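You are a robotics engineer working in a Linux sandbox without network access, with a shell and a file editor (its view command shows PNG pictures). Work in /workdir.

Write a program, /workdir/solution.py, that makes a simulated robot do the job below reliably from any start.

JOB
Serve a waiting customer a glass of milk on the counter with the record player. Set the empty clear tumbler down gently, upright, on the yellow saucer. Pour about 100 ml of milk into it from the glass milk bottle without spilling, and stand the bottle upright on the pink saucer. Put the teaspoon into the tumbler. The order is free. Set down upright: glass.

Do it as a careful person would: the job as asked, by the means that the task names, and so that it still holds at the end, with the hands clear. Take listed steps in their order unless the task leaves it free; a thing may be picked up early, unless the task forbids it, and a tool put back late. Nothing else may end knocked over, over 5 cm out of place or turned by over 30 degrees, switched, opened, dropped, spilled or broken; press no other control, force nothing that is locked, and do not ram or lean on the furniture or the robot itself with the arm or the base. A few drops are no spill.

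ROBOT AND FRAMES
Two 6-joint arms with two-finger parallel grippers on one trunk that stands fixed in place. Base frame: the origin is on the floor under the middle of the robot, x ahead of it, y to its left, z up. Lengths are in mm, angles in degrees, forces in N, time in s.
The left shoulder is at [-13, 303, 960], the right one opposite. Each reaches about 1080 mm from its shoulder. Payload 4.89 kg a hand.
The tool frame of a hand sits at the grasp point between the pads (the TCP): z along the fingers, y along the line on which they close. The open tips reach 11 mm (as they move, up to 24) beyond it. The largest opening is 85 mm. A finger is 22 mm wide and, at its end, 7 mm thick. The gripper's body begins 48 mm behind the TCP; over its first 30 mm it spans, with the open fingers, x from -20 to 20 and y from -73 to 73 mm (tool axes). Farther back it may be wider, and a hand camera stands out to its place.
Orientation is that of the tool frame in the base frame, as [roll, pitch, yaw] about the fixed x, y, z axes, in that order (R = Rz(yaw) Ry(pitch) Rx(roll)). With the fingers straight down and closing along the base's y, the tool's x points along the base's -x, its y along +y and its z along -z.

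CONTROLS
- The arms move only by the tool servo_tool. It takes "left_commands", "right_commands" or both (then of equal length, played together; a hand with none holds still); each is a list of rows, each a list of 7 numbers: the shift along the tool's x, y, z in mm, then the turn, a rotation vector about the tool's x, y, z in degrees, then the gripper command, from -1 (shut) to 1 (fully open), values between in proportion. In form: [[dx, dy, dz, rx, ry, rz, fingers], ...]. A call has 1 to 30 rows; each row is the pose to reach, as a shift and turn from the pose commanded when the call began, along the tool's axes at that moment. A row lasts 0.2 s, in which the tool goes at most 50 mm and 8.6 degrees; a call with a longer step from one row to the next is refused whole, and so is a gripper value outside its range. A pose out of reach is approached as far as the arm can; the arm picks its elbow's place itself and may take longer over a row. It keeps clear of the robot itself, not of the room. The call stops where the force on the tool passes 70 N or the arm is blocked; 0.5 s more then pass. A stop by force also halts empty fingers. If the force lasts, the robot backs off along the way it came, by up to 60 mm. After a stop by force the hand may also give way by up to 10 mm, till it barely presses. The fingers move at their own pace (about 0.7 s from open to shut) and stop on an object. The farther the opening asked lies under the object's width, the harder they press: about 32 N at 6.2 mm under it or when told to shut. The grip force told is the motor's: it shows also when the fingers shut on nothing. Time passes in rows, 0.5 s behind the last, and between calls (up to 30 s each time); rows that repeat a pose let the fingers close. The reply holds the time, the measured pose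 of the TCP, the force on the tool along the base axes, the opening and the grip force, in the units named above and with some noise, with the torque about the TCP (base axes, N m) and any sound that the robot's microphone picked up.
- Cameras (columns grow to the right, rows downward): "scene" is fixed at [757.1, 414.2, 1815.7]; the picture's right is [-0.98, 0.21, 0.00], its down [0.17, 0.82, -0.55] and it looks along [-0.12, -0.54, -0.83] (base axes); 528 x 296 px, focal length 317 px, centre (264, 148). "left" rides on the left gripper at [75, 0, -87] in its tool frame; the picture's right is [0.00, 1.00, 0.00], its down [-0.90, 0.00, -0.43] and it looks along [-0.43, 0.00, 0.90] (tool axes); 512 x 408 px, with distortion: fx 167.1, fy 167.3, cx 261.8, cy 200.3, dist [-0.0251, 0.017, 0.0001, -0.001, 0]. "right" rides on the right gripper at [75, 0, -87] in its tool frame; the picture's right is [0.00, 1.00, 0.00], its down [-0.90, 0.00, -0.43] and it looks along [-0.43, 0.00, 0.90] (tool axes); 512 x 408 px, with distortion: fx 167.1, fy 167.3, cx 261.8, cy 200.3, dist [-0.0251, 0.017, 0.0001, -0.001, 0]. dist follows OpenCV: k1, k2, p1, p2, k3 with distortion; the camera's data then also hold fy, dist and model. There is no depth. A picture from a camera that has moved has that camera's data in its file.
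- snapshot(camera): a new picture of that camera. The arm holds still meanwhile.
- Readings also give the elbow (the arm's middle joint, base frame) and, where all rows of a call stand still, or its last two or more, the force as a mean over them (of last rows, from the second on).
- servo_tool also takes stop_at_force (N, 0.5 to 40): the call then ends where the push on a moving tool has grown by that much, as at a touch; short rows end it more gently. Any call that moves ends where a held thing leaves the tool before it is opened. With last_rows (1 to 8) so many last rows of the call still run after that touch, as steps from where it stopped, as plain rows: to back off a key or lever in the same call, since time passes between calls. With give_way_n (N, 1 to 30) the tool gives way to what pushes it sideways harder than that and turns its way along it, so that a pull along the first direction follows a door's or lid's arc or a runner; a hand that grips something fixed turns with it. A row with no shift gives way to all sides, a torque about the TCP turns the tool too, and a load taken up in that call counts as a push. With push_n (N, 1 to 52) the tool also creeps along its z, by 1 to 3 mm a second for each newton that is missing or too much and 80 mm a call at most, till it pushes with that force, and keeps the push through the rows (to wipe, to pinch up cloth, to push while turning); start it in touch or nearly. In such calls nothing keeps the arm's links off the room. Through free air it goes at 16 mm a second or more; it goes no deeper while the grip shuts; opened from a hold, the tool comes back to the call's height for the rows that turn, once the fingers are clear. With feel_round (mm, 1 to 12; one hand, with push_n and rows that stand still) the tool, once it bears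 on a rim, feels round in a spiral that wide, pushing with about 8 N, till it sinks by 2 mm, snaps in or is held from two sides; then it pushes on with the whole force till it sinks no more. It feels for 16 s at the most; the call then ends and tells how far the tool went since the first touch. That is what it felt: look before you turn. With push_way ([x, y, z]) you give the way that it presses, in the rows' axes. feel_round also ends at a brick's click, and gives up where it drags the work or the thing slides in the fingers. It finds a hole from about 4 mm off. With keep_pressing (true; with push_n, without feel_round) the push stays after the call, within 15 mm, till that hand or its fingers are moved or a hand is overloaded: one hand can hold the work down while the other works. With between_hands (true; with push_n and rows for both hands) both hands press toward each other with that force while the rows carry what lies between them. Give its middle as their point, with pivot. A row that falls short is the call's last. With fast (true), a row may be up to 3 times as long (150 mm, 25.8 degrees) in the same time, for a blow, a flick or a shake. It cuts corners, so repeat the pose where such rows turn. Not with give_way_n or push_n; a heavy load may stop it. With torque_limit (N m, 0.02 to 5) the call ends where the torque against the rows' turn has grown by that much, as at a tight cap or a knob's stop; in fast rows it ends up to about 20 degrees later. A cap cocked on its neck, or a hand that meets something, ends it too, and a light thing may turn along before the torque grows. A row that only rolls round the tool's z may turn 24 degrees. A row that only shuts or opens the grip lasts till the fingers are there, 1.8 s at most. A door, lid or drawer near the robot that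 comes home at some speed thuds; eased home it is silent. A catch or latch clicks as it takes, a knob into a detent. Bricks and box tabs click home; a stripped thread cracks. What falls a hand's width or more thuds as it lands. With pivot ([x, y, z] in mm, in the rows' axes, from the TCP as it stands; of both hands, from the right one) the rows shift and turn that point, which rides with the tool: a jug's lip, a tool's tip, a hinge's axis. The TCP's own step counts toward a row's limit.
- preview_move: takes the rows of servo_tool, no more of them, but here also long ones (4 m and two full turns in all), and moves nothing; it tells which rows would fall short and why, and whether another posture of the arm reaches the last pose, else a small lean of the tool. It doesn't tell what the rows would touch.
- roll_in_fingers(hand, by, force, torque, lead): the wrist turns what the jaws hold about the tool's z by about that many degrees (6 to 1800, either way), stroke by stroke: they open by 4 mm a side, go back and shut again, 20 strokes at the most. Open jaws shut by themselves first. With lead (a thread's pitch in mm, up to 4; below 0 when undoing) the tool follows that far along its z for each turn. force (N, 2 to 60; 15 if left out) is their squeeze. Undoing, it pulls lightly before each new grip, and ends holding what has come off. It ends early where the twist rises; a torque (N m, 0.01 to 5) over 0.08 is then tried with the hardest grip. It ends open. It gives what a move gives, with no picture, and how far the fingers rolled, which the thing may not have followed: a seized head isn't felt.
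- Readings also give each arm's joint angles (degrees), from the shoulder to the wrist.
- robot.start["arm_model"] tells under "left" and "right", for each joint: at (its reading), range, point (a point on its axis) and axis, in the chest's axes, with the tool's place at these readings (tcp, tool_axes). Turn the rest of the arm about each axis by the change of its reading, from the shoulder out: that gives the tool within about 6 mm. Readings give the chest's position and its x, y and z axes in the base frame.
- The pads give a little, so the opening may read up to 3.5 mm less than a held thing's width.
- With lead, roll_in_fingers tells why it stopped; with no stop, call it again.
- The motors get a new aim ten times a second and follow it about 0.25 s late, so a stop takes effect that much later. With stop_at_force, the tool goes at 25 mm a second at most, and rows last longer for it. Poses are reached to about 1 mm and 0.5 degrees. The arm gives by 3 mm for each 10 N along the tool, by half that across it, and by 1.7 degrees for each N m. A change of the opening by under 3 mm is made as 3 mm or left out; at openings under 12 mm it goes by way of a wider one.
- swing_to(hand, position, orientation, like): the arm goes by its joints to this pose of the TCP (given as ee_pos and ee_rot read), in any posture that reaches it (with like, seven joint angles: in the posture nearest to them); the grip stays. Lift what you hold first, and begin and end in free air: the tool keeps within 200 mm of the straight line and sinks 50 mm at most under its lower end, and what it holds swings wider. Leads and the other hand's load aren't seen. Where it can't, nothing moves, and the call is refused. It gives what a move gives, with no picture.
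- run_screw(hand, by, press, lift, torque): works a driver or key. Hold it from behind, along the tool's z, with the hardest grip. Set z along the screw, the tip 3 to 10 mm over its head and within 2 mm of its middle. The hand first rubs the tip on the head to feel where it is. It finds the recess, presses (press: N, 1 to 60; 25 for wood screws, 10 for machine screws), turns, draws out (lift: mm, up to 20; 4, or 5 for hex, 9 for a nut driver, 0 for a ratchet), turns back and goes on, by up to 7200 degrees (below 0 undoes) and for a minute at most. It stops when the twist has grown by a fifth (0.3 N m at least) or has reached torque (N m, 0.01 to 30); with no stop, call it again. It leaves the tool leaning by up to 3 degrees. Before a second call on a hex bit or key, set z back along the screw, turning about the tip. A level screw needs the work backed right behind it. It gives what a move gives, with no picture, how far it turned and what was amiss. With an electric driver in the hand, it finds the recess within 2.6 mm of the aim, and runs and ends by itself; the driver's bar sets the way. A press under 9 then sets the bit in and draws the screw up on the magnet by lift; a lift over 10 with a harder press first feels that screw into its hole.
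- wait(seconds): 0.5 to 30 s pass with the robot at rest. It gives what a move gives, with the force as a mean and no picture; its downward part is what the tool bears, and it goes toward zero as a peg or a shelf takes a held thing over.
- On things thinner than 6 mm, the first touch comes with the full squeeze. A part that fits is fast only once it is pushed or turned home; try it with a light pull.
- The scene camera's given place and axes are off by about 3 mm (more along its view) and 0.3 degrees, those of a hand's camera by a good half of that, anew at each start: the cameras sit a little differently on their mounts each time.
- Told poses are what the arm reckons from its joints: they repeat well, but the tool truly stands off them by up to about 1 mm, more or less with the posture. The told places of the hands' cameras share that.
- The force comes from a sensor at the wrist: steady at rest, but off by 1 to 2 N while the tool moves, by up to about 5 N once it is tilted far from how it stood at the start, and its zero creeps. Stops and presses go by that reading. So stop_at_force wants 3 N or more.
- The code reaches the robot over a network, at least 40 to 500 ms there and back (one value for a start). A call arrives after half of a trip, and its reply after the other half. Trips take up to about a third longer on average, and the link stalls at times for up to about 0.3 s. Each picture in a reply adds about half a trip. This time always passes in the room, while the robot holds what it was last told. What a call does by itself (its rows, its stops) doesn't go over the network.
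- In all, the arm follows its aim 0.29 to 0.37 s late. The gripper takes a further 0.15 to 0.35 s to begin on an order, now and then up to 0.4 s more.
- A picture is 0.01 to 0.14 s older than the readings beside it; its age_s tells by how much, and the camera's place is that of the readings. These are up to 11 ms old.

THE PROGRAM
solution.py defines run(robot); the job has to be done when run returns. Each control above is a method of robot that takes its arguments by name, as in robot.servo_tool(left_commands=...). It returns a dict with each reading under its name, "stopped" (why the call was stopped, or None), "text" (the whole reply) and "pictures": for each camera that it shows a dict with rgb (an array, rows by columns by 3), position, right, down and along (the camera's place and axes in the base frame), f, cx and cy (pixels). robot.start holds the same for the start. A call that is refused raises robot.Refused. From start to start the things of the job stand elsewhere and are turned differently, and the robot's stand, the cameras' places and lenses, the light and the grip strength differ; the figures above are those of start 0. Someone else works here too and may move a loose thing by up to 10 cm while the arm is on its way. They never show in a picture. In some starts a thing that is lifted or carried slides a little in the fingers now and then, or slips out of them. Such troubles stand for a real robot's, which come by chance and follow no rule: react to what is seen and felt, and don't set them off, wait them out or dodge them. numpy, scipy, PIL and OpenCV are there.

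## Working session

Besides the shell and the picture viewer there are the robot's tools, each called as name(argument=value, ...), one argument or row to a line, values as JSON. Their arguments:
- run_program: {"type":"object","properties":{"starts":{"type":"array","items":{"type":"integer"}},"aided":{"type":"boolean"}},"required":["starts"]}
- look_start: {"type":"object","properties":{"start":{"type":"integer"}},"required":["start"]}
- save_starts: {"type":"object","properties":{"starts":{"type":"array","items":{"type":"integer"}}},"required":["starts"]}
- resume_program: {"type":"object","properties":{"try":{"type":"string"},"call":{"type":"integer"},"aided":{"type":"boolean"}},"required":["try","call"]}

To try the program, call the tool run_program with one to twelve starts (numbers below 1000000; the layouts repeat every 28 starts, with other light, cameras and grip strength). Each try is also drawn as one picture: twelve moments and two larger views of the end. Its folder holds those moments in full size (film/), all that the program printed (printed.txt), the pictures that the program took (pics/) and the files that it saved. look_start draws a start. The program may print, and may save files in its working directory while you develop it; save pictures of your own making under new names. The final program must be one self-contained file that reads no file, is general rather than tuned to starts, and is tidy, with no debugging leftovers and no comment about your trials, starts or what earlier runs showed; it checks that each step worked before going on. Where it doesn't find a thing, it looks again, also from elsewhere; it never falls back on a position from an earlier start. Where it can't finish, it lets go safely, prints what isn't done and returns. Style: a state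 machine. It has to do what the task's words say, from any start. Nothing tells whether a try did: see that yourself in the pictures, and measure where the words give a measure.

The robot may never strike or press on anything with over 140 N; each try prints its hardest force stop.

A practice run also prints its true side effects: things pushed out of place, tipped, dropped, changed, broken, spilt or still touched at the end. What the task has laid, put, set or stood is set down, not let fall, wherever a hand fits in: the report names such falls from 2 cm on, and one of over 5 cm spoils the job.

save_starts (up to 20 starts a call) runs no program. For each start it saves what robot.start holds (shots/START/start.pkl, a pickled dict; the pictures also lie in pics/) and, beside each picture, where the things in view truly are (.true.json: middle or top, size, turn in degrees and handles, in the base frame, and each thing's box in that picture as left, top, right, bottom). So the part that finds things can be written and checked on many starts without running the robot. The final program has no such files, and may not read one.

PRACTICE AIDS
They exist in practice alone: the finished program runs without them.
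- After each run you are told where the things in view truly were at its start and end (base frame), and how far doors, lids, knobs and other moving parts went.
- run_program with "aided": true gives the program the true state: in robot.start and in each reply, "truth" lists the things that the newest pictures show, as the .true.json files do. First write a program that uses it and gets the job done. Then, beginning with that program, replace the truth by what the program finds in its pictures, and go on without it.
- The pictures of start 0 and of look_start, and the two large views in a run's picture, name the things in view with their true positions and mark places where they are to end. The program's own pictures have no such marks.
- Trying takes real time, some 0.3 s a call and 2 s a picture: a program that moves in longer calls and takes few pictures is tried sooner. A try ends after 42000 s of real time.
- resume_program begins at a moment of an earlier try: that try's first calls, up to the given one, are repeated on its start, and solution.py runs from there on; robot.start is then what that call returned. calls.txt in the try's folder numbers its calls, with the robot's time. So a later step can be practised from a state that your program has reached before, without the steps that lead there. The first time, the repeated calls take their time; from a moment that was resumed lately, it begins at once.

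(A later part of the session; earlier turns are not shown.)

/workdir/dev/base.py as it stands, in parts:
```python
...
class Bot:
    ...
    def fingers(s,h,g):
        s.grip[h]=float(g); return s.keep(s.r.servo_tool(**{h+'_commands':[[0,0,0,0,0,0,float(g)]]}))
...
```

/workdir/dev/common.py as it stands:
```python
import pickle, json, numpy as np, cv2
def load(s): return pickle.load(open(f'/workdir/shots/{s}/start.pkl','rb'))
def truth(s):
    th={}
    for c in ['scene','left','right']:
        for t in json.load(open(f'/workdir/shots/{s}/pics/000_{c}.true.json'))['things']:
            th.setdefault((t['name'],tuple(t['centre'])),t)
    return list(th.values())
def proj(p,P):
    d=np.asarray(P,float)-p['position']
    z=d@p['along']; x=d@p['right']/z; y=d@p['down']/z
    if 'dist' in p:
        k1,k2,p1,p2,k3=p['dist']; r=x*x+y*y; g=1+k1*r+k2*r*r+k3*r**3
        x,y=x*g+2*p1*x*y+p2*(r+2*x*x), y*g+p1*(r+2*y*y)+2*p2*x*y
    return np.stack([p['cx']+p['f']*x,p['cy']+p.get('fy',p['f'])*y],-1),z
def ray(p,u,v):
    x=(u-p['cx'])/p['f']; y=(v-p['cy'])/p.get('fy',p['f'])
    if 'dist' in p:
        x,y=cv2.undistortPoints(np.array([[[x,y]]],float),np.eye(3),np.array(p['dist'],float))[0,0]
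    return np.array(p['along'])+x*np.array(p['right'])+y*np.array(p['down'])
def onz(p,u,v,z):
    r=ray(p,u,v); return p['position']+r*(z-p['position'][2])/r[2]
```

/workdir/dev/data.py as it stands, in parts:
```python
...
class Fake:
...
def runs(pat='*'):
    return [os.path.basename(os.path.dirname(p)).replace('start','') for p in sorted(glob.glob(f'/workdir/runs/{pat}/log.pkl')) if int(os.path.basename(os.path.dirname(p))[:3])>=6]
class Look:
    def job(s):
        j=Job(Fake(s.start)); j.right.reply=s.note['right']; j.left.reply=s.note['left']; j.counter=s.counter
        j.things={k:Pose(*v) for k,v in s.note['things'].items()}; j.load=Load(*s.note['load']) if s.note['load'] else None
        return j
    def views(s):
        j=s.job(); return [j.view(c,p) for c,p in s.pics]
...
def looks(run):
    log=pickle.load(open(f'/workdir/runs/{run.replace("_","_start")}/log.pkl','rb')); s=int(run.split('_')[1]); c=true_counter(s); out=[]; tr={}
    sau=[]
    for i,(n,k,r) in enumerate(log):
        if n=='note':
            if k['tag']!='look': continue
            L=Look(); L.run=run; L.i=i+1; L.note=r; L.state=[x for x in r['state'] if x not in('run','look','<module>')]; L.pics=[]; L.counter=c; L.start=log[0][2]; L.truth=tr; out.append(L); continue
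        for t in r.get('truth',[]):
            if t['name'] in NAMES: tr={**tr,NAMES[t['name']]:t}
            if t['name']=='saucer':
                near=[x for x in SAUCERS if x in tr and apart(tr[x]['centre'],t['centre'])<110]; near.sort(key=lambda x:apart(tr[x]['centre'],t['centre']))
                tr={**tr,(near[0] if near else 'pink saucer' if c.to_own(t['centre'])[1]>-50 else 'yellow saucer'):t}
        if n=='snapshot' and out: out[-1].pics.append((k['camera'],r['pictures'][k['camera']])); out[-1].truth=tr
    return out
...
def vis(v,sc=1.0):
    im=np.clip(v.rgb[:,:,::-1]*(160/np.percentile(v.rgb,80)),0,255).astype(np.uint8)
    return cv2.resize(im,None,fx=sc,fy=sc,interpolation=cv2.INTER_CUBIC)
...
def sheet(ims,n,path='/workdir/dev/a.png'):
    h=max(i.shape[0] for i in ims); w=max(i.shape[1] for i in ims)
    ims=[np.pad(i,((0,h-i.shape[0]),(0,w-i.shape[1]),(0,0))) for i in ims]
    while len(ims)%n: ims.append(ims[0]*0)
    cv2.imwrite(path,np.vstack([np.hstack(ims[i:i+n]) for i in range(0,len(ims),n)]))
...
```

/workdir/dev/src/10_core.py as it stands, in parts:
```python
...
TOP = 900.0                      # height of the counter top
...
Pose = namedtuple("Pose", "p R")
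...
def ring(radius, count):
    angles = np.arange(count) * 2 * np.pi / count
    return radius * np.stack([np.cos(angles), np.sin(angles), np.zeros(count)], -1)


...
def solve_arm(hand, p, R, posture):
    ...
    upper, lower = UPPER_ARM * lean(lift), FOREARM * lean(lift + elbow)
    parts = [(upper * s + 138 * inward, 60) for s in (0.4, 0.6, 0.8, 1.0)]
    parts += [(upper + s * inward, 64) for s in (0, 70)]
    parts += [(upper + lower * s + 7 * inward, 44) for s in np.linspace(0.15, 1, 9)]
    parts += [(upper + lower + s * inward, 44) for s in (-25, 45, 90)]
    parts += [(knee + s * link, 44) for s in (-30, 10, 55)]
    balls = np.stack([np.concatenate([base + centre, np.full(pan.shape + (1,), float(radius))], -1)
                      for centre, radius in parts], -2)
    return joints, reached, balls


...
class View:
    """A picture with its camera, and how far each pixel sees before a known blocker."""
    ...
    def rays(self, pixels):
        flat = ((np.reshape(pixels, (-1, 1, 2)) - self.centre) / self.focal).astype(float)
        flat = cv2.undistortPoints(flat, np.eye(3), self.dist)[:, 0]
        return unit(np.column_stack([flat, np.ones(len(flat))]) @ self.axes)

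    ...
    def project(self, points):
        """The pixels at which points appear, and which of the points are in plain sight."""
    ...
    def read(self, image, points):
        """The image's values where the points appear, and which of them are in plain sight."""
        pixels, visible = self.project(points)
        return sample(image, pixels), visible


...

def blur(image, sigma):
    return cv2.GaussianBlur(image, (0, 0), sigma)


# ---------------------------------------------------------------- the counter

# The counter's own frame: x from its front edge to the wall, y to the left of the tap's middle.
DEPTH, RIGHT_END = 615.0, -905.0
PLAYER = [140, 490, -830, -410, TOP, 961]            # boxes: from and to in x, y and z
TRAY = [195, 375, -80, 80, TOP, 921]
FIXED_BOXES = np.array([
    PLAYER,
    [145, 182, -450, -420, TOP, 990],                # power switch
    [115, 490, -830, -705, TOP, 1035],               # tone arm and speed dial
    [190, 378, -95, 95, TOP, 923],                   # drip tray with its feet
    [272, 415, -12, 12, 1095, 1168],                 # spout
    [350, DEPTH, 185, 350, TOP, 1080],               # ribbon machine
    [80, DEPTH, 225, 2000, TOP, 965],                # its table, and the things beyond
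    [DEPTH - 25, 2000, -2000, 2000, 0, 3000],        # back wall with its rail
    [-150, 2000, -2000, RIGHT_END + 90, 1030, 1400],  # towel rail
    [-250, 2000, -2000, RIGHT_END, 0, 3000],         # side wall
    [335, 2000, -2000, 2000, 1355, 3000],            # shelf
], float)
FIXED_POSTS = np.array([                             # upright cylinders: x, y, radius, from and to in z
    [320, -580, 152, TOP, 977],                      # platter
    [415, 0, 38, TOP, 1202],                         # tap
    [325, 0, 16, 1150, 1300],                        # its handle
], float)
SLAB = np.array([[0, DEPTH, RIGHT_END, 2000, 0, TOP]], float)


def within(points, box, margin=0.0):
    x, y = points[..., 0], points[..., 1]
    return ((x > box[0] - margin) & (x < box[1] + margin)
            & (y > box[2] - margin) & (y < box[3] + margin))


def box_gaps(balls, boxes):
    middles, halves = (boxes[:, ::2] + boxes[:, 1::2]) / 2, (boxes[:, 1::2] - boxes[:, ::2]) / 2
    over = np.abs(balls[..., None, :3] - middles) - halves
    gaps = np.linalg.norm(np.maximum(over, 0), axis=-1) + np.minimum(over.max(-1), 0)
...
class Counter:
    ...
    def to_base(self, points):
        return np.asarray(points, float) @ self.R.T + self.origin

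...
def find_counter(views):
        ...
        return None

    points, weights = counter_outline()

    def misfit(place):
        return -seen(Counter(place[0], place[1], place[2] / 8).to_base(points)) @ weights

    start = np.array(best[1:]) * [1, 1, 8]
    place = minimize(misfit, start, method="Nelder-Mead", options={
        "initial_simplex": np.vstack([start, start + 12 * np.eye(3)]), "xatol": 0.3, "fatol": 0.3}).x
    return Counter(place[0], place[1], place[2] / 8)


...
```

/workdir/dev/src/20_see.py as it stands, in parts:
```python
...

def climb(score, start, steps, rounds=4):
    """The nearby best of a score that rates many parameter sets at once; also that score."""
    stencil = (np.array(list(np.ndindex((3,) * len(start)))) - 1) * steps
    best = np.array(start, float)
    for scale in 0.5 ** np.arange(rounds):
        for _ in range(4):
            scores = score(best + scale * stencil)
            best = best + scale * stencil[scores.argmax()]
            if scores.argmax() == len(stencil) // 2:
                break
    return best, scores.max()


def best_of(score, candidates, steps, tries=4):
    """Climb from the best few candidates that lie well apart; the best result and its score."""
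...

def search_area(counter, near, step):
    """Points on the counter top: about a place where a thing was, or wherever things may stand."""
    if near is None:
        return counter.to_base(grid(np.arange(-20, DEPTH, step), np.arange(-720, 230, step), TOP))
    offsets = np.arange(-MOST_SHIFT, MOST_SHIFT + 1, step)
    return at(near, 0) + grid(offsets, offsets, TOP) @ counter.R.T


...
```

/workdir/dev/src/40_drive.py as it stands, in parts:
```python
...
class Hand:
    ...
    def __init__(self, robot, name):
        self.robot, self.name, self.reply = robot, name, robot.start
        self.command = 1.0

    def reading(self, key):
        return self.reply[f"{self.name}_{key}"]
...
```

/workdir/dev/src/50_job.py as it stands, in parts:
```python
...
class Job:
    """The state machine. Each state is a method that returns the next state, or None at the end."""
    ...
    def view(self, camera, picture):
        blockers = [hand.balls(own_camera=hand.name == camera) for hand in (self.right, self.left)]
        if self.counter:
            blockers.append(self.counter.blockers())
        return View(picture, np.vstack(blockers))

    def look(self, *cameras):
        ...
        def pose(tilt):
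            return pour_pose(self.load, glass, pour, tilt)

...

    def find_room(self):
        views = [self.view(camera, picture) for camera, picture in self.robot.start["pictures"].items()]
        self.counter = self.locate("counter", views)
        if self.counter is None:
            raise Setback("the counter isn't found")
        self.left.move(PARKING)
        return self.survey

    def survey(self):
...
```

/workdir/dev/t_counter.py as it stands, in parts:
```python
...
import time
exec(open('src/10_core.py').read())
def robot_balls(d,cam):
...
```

View /workdir/dev/a.png

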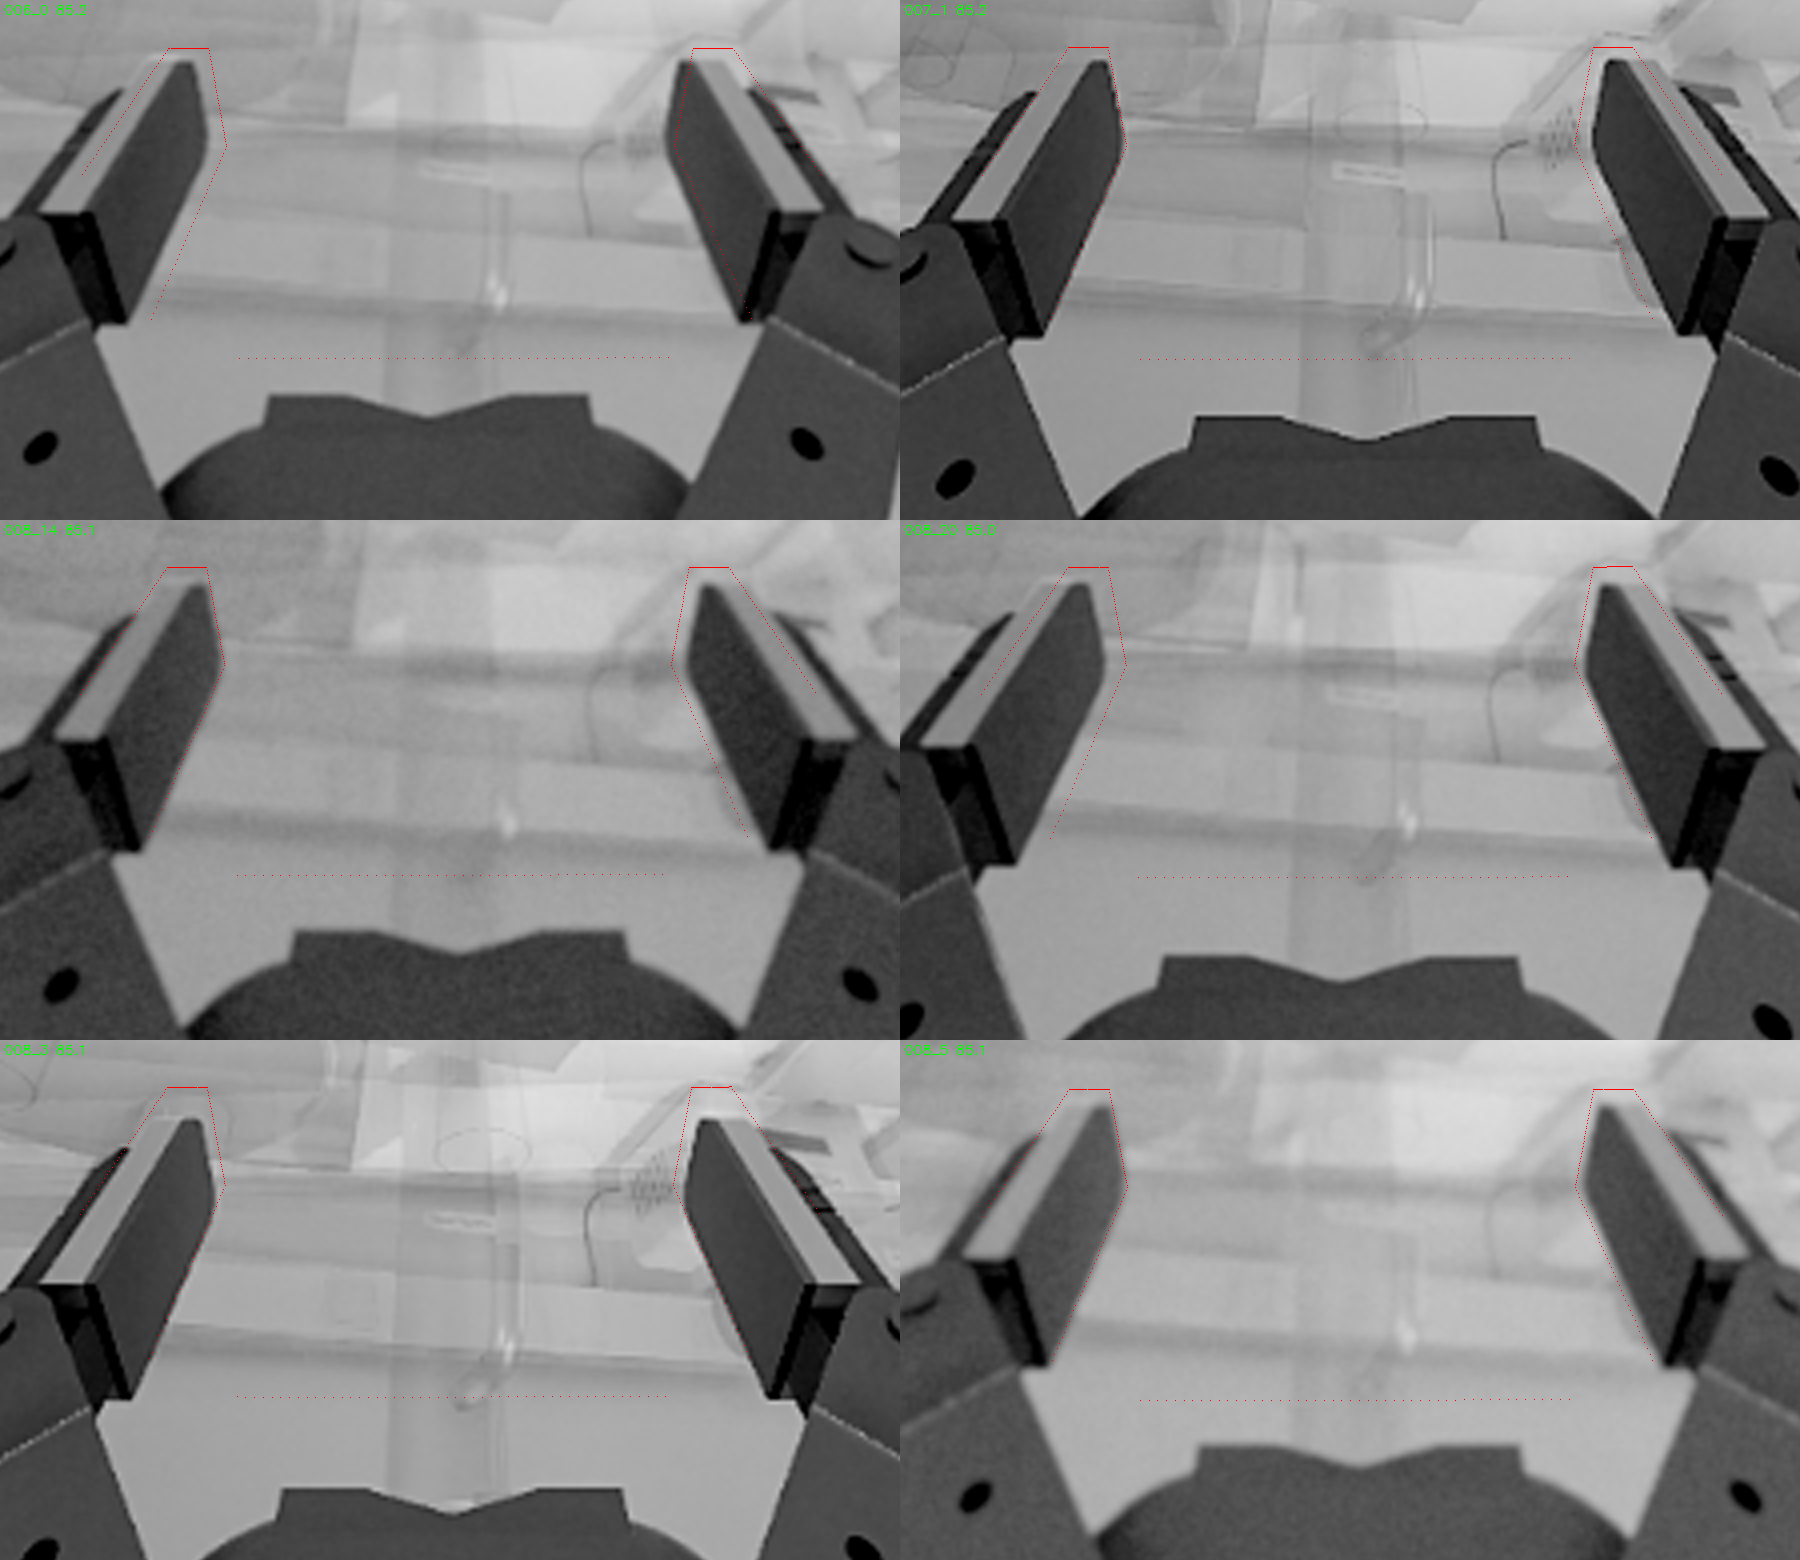

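```bash
cd /workdir/dev; export OMP_NUM_THREADS=1 OPENBLAS_NUM_THREADS=1; cat > t7.py <<'E'
from data import *
import common
np.set_printoptions(precision=2,suppress=True,linewidth=200)
S=[]
far=np.array([[0,0,-1e4,1.]])
for s in range(40):
    st=common.load(s)
    for c in('right','left'):
        P=Pose(np.array(st[c+'_ee_pos'],float),Rotation.from_euler('xyz',st[c+'_ee_rot'],degrees=True).as_matrix())
        v=View(st['pictures'][c],far); S.append((f'{s}{c[0]}',v,P,blur(np.log(v.rgb.mean(2)+15),0.8)))
def edges(m):
    Z,X,Xb,y1,y2,Yb=m
    out=[]
    for s in(1,-1):
        for a,b,n in [((8,43,Z),(-8,43,Z),(0,-1,0)),((X,43,4),(X,43,-24),(0,-1,0)),((Xb,9,-48),(Xb,15,-48),(0,0,1)),((14,y1,-35),(14,y2,-55),(0,-1,0))]:
            out.append((np.linspace(a,b,10)*[1,s,1],np.tile(np.array(n)*[1,s,1],(10,1))))
    return np.vstack([o[0] for o in out]),np.vstack([o[1] for o in out])
def score(v,P,g,m,T,w):
    p,n=edges(m); f=lambda q:v.read(g,P.p+(q[None]-T[:,None])@P.R.T)[0]
    return (np.tanh((f(p+w*n)-f(p-w*n))/0.8)).reshape(len(T),-1,10).mean(2)
m=np.array([9.,-11,8,36,28,16])
# first look at the mean picture
g=np.mean([cv2.warpAffine(x[3]-np.percentile(x[3],15),np.float32([[1,0,262-x[1].centre[0]],[0,1,200-x[1].centre[1]]]),(512,408)) for x in S[::2]],0)
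v=S[0][1]; P=S[0][2]; sc=5
im=cv2.cvtColor(cv2.resize(np.clip((g+0.5)*130,0,255).astype(np.uint8),None,fx=sc,fy=sc,interpolation=cv2.INTER_CUBIC),cv2.COLOR_GRAY2BGR)
for u in (v.project(P.p+edges(m)[0]@P.R.T)[0]+.5)*sc: cv2.circle(im,(int(u[0]),int(u[1])),2,(0,0,255),-1)
cv2.imwrite('a.png',im[200*sc:400*sc,130*sc:400*sc])
print([ (x[1].centre,x[1].focal) for x in S[:6]])
E
python3 t7.py
```

```text
[(array([261.3, 199.8]), array([167.1, 167.3])), (array([261.3, 199.8]), array([167.1, 167.3])), (array([261.3, 199.8]), array([167.1, 167.3])), (array([261.3, 199.8]), array([167.1, 167.3])), (array([261.3, 199.8]), array([167.1, 167.3])), (array([261.3, 199.8]), array([167.1, 167.3]))]
```

View /workdir/dev/a.png

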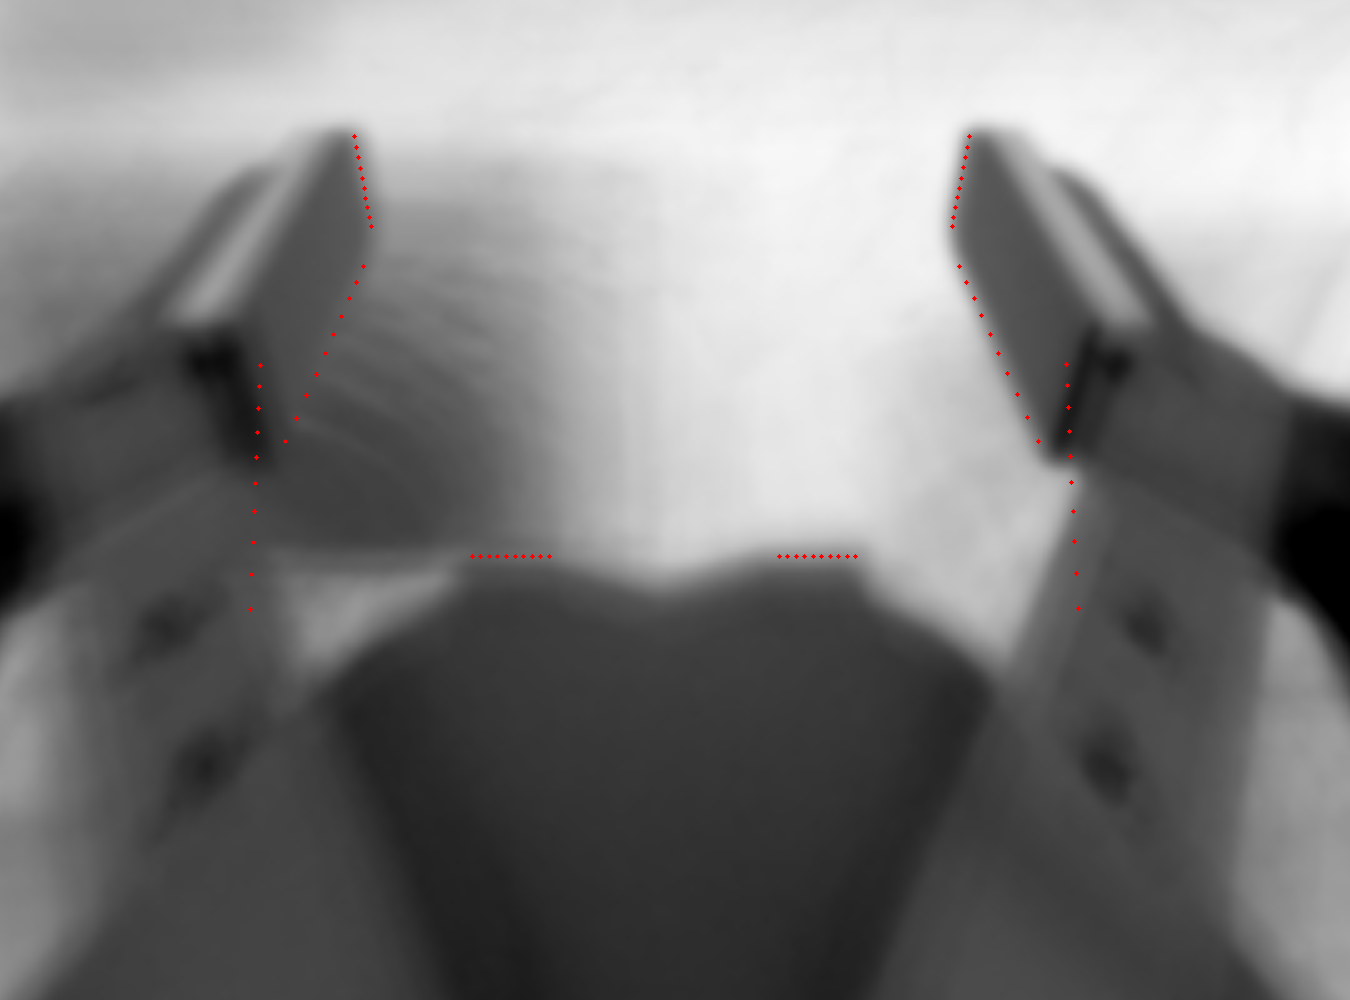

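```bash
cd /workdir/dev; export OMP_NUM_THREADS=1 OPENBLAS_NUM_THREADS=1; cat > t7.py <<'E'
from data import *
import common
np.set_printoptions(precision=2,suppress=True,linewidth=200)
S=[]
far=np.array([[0,0,-1e4,1.]])
for s in range(40):
    st=common.load(s)
    for c in('right','left'):
        P=Pose(np.array(st[c+'_ee_pos'],float),Rotation.from_euler('xyz',st[c+'_ee_rot'],degrees=True).as_matrix())
        v=View(st['pictures'][c],far); S.append((f'{s}{c[0]}',v,P,blur(np.log(v.rgb.mean(2)+15),0.8)))
v,P=S[0][1:3]; e=P.R.T@(v.eye-P.p)
for u in [(130+1076/5,200+485/5),(130+1015/5,200+645/5)]:
    r=v.rays(np.array(u)-.5)[0]@P.R; print(e+r*(17-e[0])/r[0])
R=[]
for run in runs():
    ls=[l for l in looks(run) if l.state[0]=='survey'][:4]
    vs=[l.views()[0] for l in ls]
    R.append((run,vs[-1],ls[-1].job().right.pose,blur(np.mean([np.log(x.rgb.mean(2)+15) for x in vs],0),0.8)))
def edges(m):
    Z,Y,X,Xb,y1,y2,Yb=m
    out=[]
    for s in(1,-1):
        for a,b,n in [((7,Y,Z),(-7,Y,Z),(0,-1,0)),((X,Y,4),(X,Y,-22),(0,-1,0)),((Xb,9,-48),(Xb,14,-48),(0,0,1)),((17,y1,-43),(17,y2,-60),(0,-1,0)),((10,Y+1,Z),(10,Y+3,Z),(0,0,1))]:
            out.append((np.linspace(a,b,10)*[1,s,1],np.tile(np.array(n)*[1,s,1],(10,1))))
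    return np.vstack([o[0] for o in out]),np.vstack([o[1] for o in out])
def score(v,P,g,m,T,w):
    p,n=edges(m); f=lambda q:v.read(g,P.p+(q[None]-T[:,None])@P.R.T)[0]
    w=w*np.linalg.norm(p-e,axis=1)[:,None]/167
    return np.clip(f(p+w*n)-f(p-w*n),-0.2,2).mean(1)
m=np.array([9.,43,-11,8,33.5,23,16])
cand=np.array(list(np.ndindex(9,9,9)))*1.5-6
for it in range(4):
    T=np.array([climb(lambda t:score(v,P,g,m,t,1.2),best_of(lambda t:score(v,P,g,m,t,2.5),cand,[.75]*3,2)[0],[.4]*3)[0] for _,v,P,g in S])
    med=np.median(T,0); print('median',med,'sd',T.std(0),'max',np.abs(T).max(0))
    ok=np.abs(T).max(1)<6; T0=T-T[ok].mean(0)
    m=minimize(lambda m:-sum(score(v,P,g,m,t[None],1.2)[0] for (_,v,P,g),t,o in zip(S,T0,ok) if o),m,method='Nelder-Mead',options=dict(initial_simplex=np.vstack([m,m+np.eye(7)*.7]),xatol=.03,fatol=.01,maxfev=400)).x; print(m)
for run,v,P,g in R:
    t,s=climb(lambda t:score(v,P,g,m,t,1.2),best_of(lambda t:score(v,P,g,m,t,2.5),cand,[.75]*3,2)[0],[.4]*3)
    print(run,t,round(s,2),T[2*int(run.split('_')[1])])
E
python3 t7.py
```

```text
[ 17.    30.21 -48.33]
[ 17.    21.72 -58.7 ]
median [ 1.26 -0.18 -0.94] sd [1.43 1.02 1.88] max [4.24 2.67 6.61]
[ 7.97 41.77 -8.89  8.25 34.6  20.99 16.17]
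median [ 0.06 -0.02  0.09] sd [1.31 0.97 1.79] max [3.24 2.66 5.26]
[ 7.98 41.76 -8.73  8.29 34.69 20.98 16.48]
median [ 0.09 -0.04  0.02] sd [1.31 0.97 1.79] max [3.19 2.66 5.27]
[ 7.96 41.74 -8.69  8.29 34.71 20.99 16.7 ]
median [ 0.04 -0.02  0.02] sd [1.3  0.98 1.79] max [3.14 2.71 5.36]
[ 7.96 41.75 -8.7   8.29 34.7  20.99 16.93]
006_0 [ 0.16  2.52 -0.74] 0.53 [ 0.06  2.2  -0.79]
007_0 [ 0.36  2.43 -0.98] 0.53 [ 0.06  2.2  -0.79]
007_1 [-1.69 -0.94  2.14] 0.62 [-2.27 -1.5   2.48]
007_2 [ 1.03 -0.79 -1.58] 0.62 [ 1.08 -1.05 -1.73]
008_14 [-0.86 -0.94  1.7 ] 0.48 [-0.72 -0.74  1.24]
008_2 [ 0.97 -0.75 -1.57] 0.61 [ 1.08 -1.05 -1.73]
008_20 [-2.44  0.98  4.52] 0.56 [-3.14  0.84  4.65]
008_22 [ 1.44 -1.64 -2.19] 0.45 [ 1.43 -1.68 -1.76]
008_3 [1.   0.04 3.64] 0.62 [ 0.86 -0.03  3.46]
008_4 [-1.31  0.47  1.81] 0.61 [-1.98  0.08  1.91]
008_5 [ 0.31 -0.47 -0.19] 0.46 [ 0.37 -0.84  0.01]
008_8 [ 1.29 -0.38 -3.88] 0.53 [ 1.21 -0.33 -3.49]
```

```bash
cd /workdir/runs; ls -ld --time-style=full-iso */ | awk '{print $6,$7,$9}'; ls -l --time-style=full-iso */solution.py */log.pkl | awk '{print $6,$7,$9}'; for r in 007_start0 007_start2 008_start3 008_start14 008_start20 008_start8; do echo $r; tail -1 $r/calls.txt; done
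```

```text
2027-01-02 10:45:00.125384709 003_start0/
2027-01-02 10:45:00.541384727 004_start0/
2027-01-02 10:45:00.577384728 005_start0/
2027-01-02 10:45:02.721384819 006_start0/
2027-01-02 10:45:05.801384949 007_start0/
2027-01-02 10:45:05.725384945 007_start1/
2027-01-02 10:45:11.301385181 007_start2/
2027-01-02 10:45:11.737385199 008_start14/
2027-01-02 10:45:11.989385210 008_start2/
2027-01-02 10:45:11.865385204 008_start20/
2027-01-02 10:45:11.425385186 008_start22/
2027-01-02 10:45:11.613385194 008_start3/
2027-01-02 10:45:11.505385189 008_start4/
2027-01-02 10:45:11.357385183 008_start5/
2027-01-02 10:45:11.313385181 008_start8/
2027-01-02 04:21:23.986469350 003_start0/log.pkl
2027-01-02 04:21:18.077182143 003_start0/solution.py
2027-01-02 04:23:13.496615167 004_start0/log.pkl
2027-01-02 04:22:11.214823830 004_start0/solution.py
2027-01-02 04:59:55.709603058 005_start0/log.pkl
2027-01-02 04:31:33.748027065 005_start0/solution.py
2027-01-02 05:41:27.137708142 006_start0/log.pkl
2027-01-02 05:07:13.639613333 006_start0/solution.py
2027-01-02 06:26:44.661822763 007_start0/log.pkl
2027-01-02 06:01:05.576395453 007_start0/solution.py
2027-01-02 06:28:51.617828118 007_start1/log.pkl
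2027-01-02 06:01:05.505980653 007_start1/solution.py
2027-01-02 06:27:14.705824030 007_start2/log.pkl
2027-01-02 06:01:05.695464768 007_start2/solution.py
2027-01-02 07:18:41.565954229 008_start14/log.pkl
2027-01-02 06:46:33.016201789 008_start14/solution.py
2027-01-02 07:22:05.469962829 008_start2/log.pkl
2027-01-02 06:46:32.068512741 008_start2/solution.py
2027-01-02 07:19:26.097956107 008_start20/log.pkl
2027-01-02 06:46:06.472147403 008_start20/solution.py
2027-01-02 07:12:55.749939643 008_start22/log.pkl
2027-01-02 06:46:06.377071525 008_start22/solution.py
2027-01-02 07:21:42.257961850 008_start3/log.pkl
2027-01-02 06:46:06.426984851 008_start3/solution.py
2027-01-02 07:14:32.309943715 008_start4/log.pkl
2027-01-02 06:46:32.349643972 008_start4/solution.py
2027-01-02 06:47:57.089876432 008_start5/log.pkl
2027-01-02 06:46:06.126478516 008_start5/solution.py
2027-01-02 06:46:50.550072500 008_start8/log.pkl
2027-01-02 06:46:06.186806999 008_start8/solution.py
007_start0
159 241.1 s servo_tool
007_start2
139 229.4 s servo_tool
008_start3
149 282.7 s servo_tool
008_start14
141 246.9 s servo_tool
008_start20
141 235.7 s servo_tool
008_start8
20 26.7 s servo_tool
```

```bash
cd /workdir/dev; export OMP_NUM_THREADS=1 OPENBLAS_NUM_THREADS=1; python3 - <<'E'
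s=open('src/10_core.py').read()
s=s.replace('''def blur(image, sigma):
    return cv2.GaussianBlur(image, (0, 0), sigma)
''','''def blur(image, sigma):
    return cv2.GaussianBlur(image, (0, 0), sigma)


def climb(score, start, steps, rounds=4):
    """The nearby best of a score that rates many parameter sets at once; also that score."""
    stencil = (np.array(list(np.ndindex((3,) * len(start)))) - 1) * steps
    best = np.array(start, float)
    for scale in 0.5 ** np.arange(rounds):
        for _ in range(4):
            scores = score(best + scale * stencil)
            best = best + scale * stencil[scores.argmax()]
            if scores.argmax() == len(stencil) // 2:
                break
    return best, scores.max()


def best_of(score, candidates, steps, tries=4):
    """Climb from the best few candidates that lie well apart; the best result and its score."""
    scores = np.concatenate([score(part) for part in np.array_split(candidates, len(candidates) // 4000 + 1)])
    results = []
    for _ in range(tries):
        start = candidates[scores.argmax()]
        results.append(climb(score, start, steps))
        scores[(np.abs(candidates - start) <= 4 * np.array(steps)).all(1)] = -np.inf
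    return max(results, key=lambda result: result[1])


def combinations(*values):
    return np.stack(np.meshgrid(*values, indexing="ij"), -1).reshape(-1, len(values))


# Edges of the open gripper that its camera sees against a lighter ground: from, to, and outward.
GRIPPER_EDGES = np.array([[[7, 42.6, 9.9], [-7, 42.6, 9.9], [0, -1, 0]],
                          [[-10.4, 42.6, 5], [-10.4, 42.6, -21], [0, -1, 0]],
                          [[8.7, 43.6, 9.9], [8.7, 45.6, 9.9], [0, 0, 1]],
                          [[8.3, 9, -48], [8.3, 14, -48], [0, 0, 0.7]],
                          [[17, 31.5, -47], [17, 21, -60], [0, -0.6, 0]]])


def camera_shift(view, pose):
    """How far a hand camera sits from its told place, in the tool frame, going by the open fingers."""
    shade = blur(np.log(view.rgb.mean(2) + 15), 0.8)
    edges = np.vstack([GRIPPER_EDGES, GRIPPER_EDGES * [1, -1, 1]])
    points = np.linspace(edges[:, 0], edges[:, 1], 10)

    def contrast(shifts):
        outside, inside = (view.read(shade, pose.p + (points + side * edges[:, 2] - shifts[:, None, None])
                                     @ pose.R.T)[0] for side in (1, -1))
        return np.clip(outside - inside, -0.2, 2).mean((1, 2)) - 0.001 * (shifts ** 2).sum(1)

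    return best_of(contrast, combinations(*[np.arange(-6, 6.1, 1)] * 3), [0.5] * 3)[0]
''')
open('src/10_core.py','w').write(s)
s=open('src/20_see.py').read()
a=s.index('def climb('); b=s.index('def search_area')
s=s[:a]+s[b:]
open('src/20_see.py','w').write(s)
s=open('src/40_drive.py').read()
s=s.replace('''        self.command = 1.0
''','''        self.command = 1.0
        self.camera_shift = np.zeros(3)
''',1)
open('src/40_drive.py','w').write(s)
s=open('src/50_job.py').read()
s=s.replace('''        return View(picture, np.vstack(blockers))
''','''        for hand in (self.right, self.left):
            if hand.name == camera:
                picture = {**picture, "position": picture["position"] + hand.pose.R @ hand.camera_shift}
        return View(picture, np.vstack(blockers))
''')
s=s.replace('''    def find_room(self):
''','''    def find_room(self):
        for hand in (self.right, self.left):
            hand.camera_shift = camera_shift(self.view(hand.name, self.robot.start["pictures"][hand.name]), hand.pose)
''')
open('src/50_job.py','w').write(s)
s=open('data.py').read()
s=s.replace("        return j\n","        j.right.camera_shift,j.left.camera_shift=s.shifts\n        return j\n")
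s=s.replace("    sau=[]\n","    j=Job(Fake(log[0][2])); shifts=[camera_shift(j.view(h.name,log[0][2]['pictures'][h.name]),h.pose) for h in (j.right,j.left)]\n")
s=s.replace("L.truth=tr; out.append","L.truth=tr; L.shifts=shifts; out.append")
open('data.py','w').write(s)
E
cat > t8.py <<'E'
from data import *
ims=[]
def box(b):
    x0,x1,y0,y1,z0,z1=b; c=[(x0,y0),(x1,y0),(x1,y1),(x0,y1)]
    o=[]
    for z in(z0,z1):
        for i in range(4): o.append(np.linspace((*c[i],z),(*c[(i+1)%4],z),30))
    return np.vstack(o)
P=np.vstack([box(PLAYER),box(TRAY),np.linspace((0,-900,TOP),(0,400,TOP),100),np.linspace((DEPTH,-900,TOP),(DEPTH,400,TOP),100),ring(152,80)+[320,-580,977]])
for run in sys.argv[1:]:
    vs,l=survey(run); print(run,np.round(l.shifts,1))
    for v in vs[:5]:
        im=vis(v,1.3)
        for u in (v.project(l.counter.to_base(P))[0]+.5)*1.3:
            if abs(u).max()<1e4: cv2.circle(im,(int(u[0]),int(u[1])),1,(0,255,0),-1)
        ims.append(im)
    ims.append(vis(vs[5],1.25))
sheet(ims,3)
E
python3 t8.py 008_3
```

```text
008_3 [[ 0.9 -0.1  3.3]
 [ 2.9  1.2 -1.8]]
```

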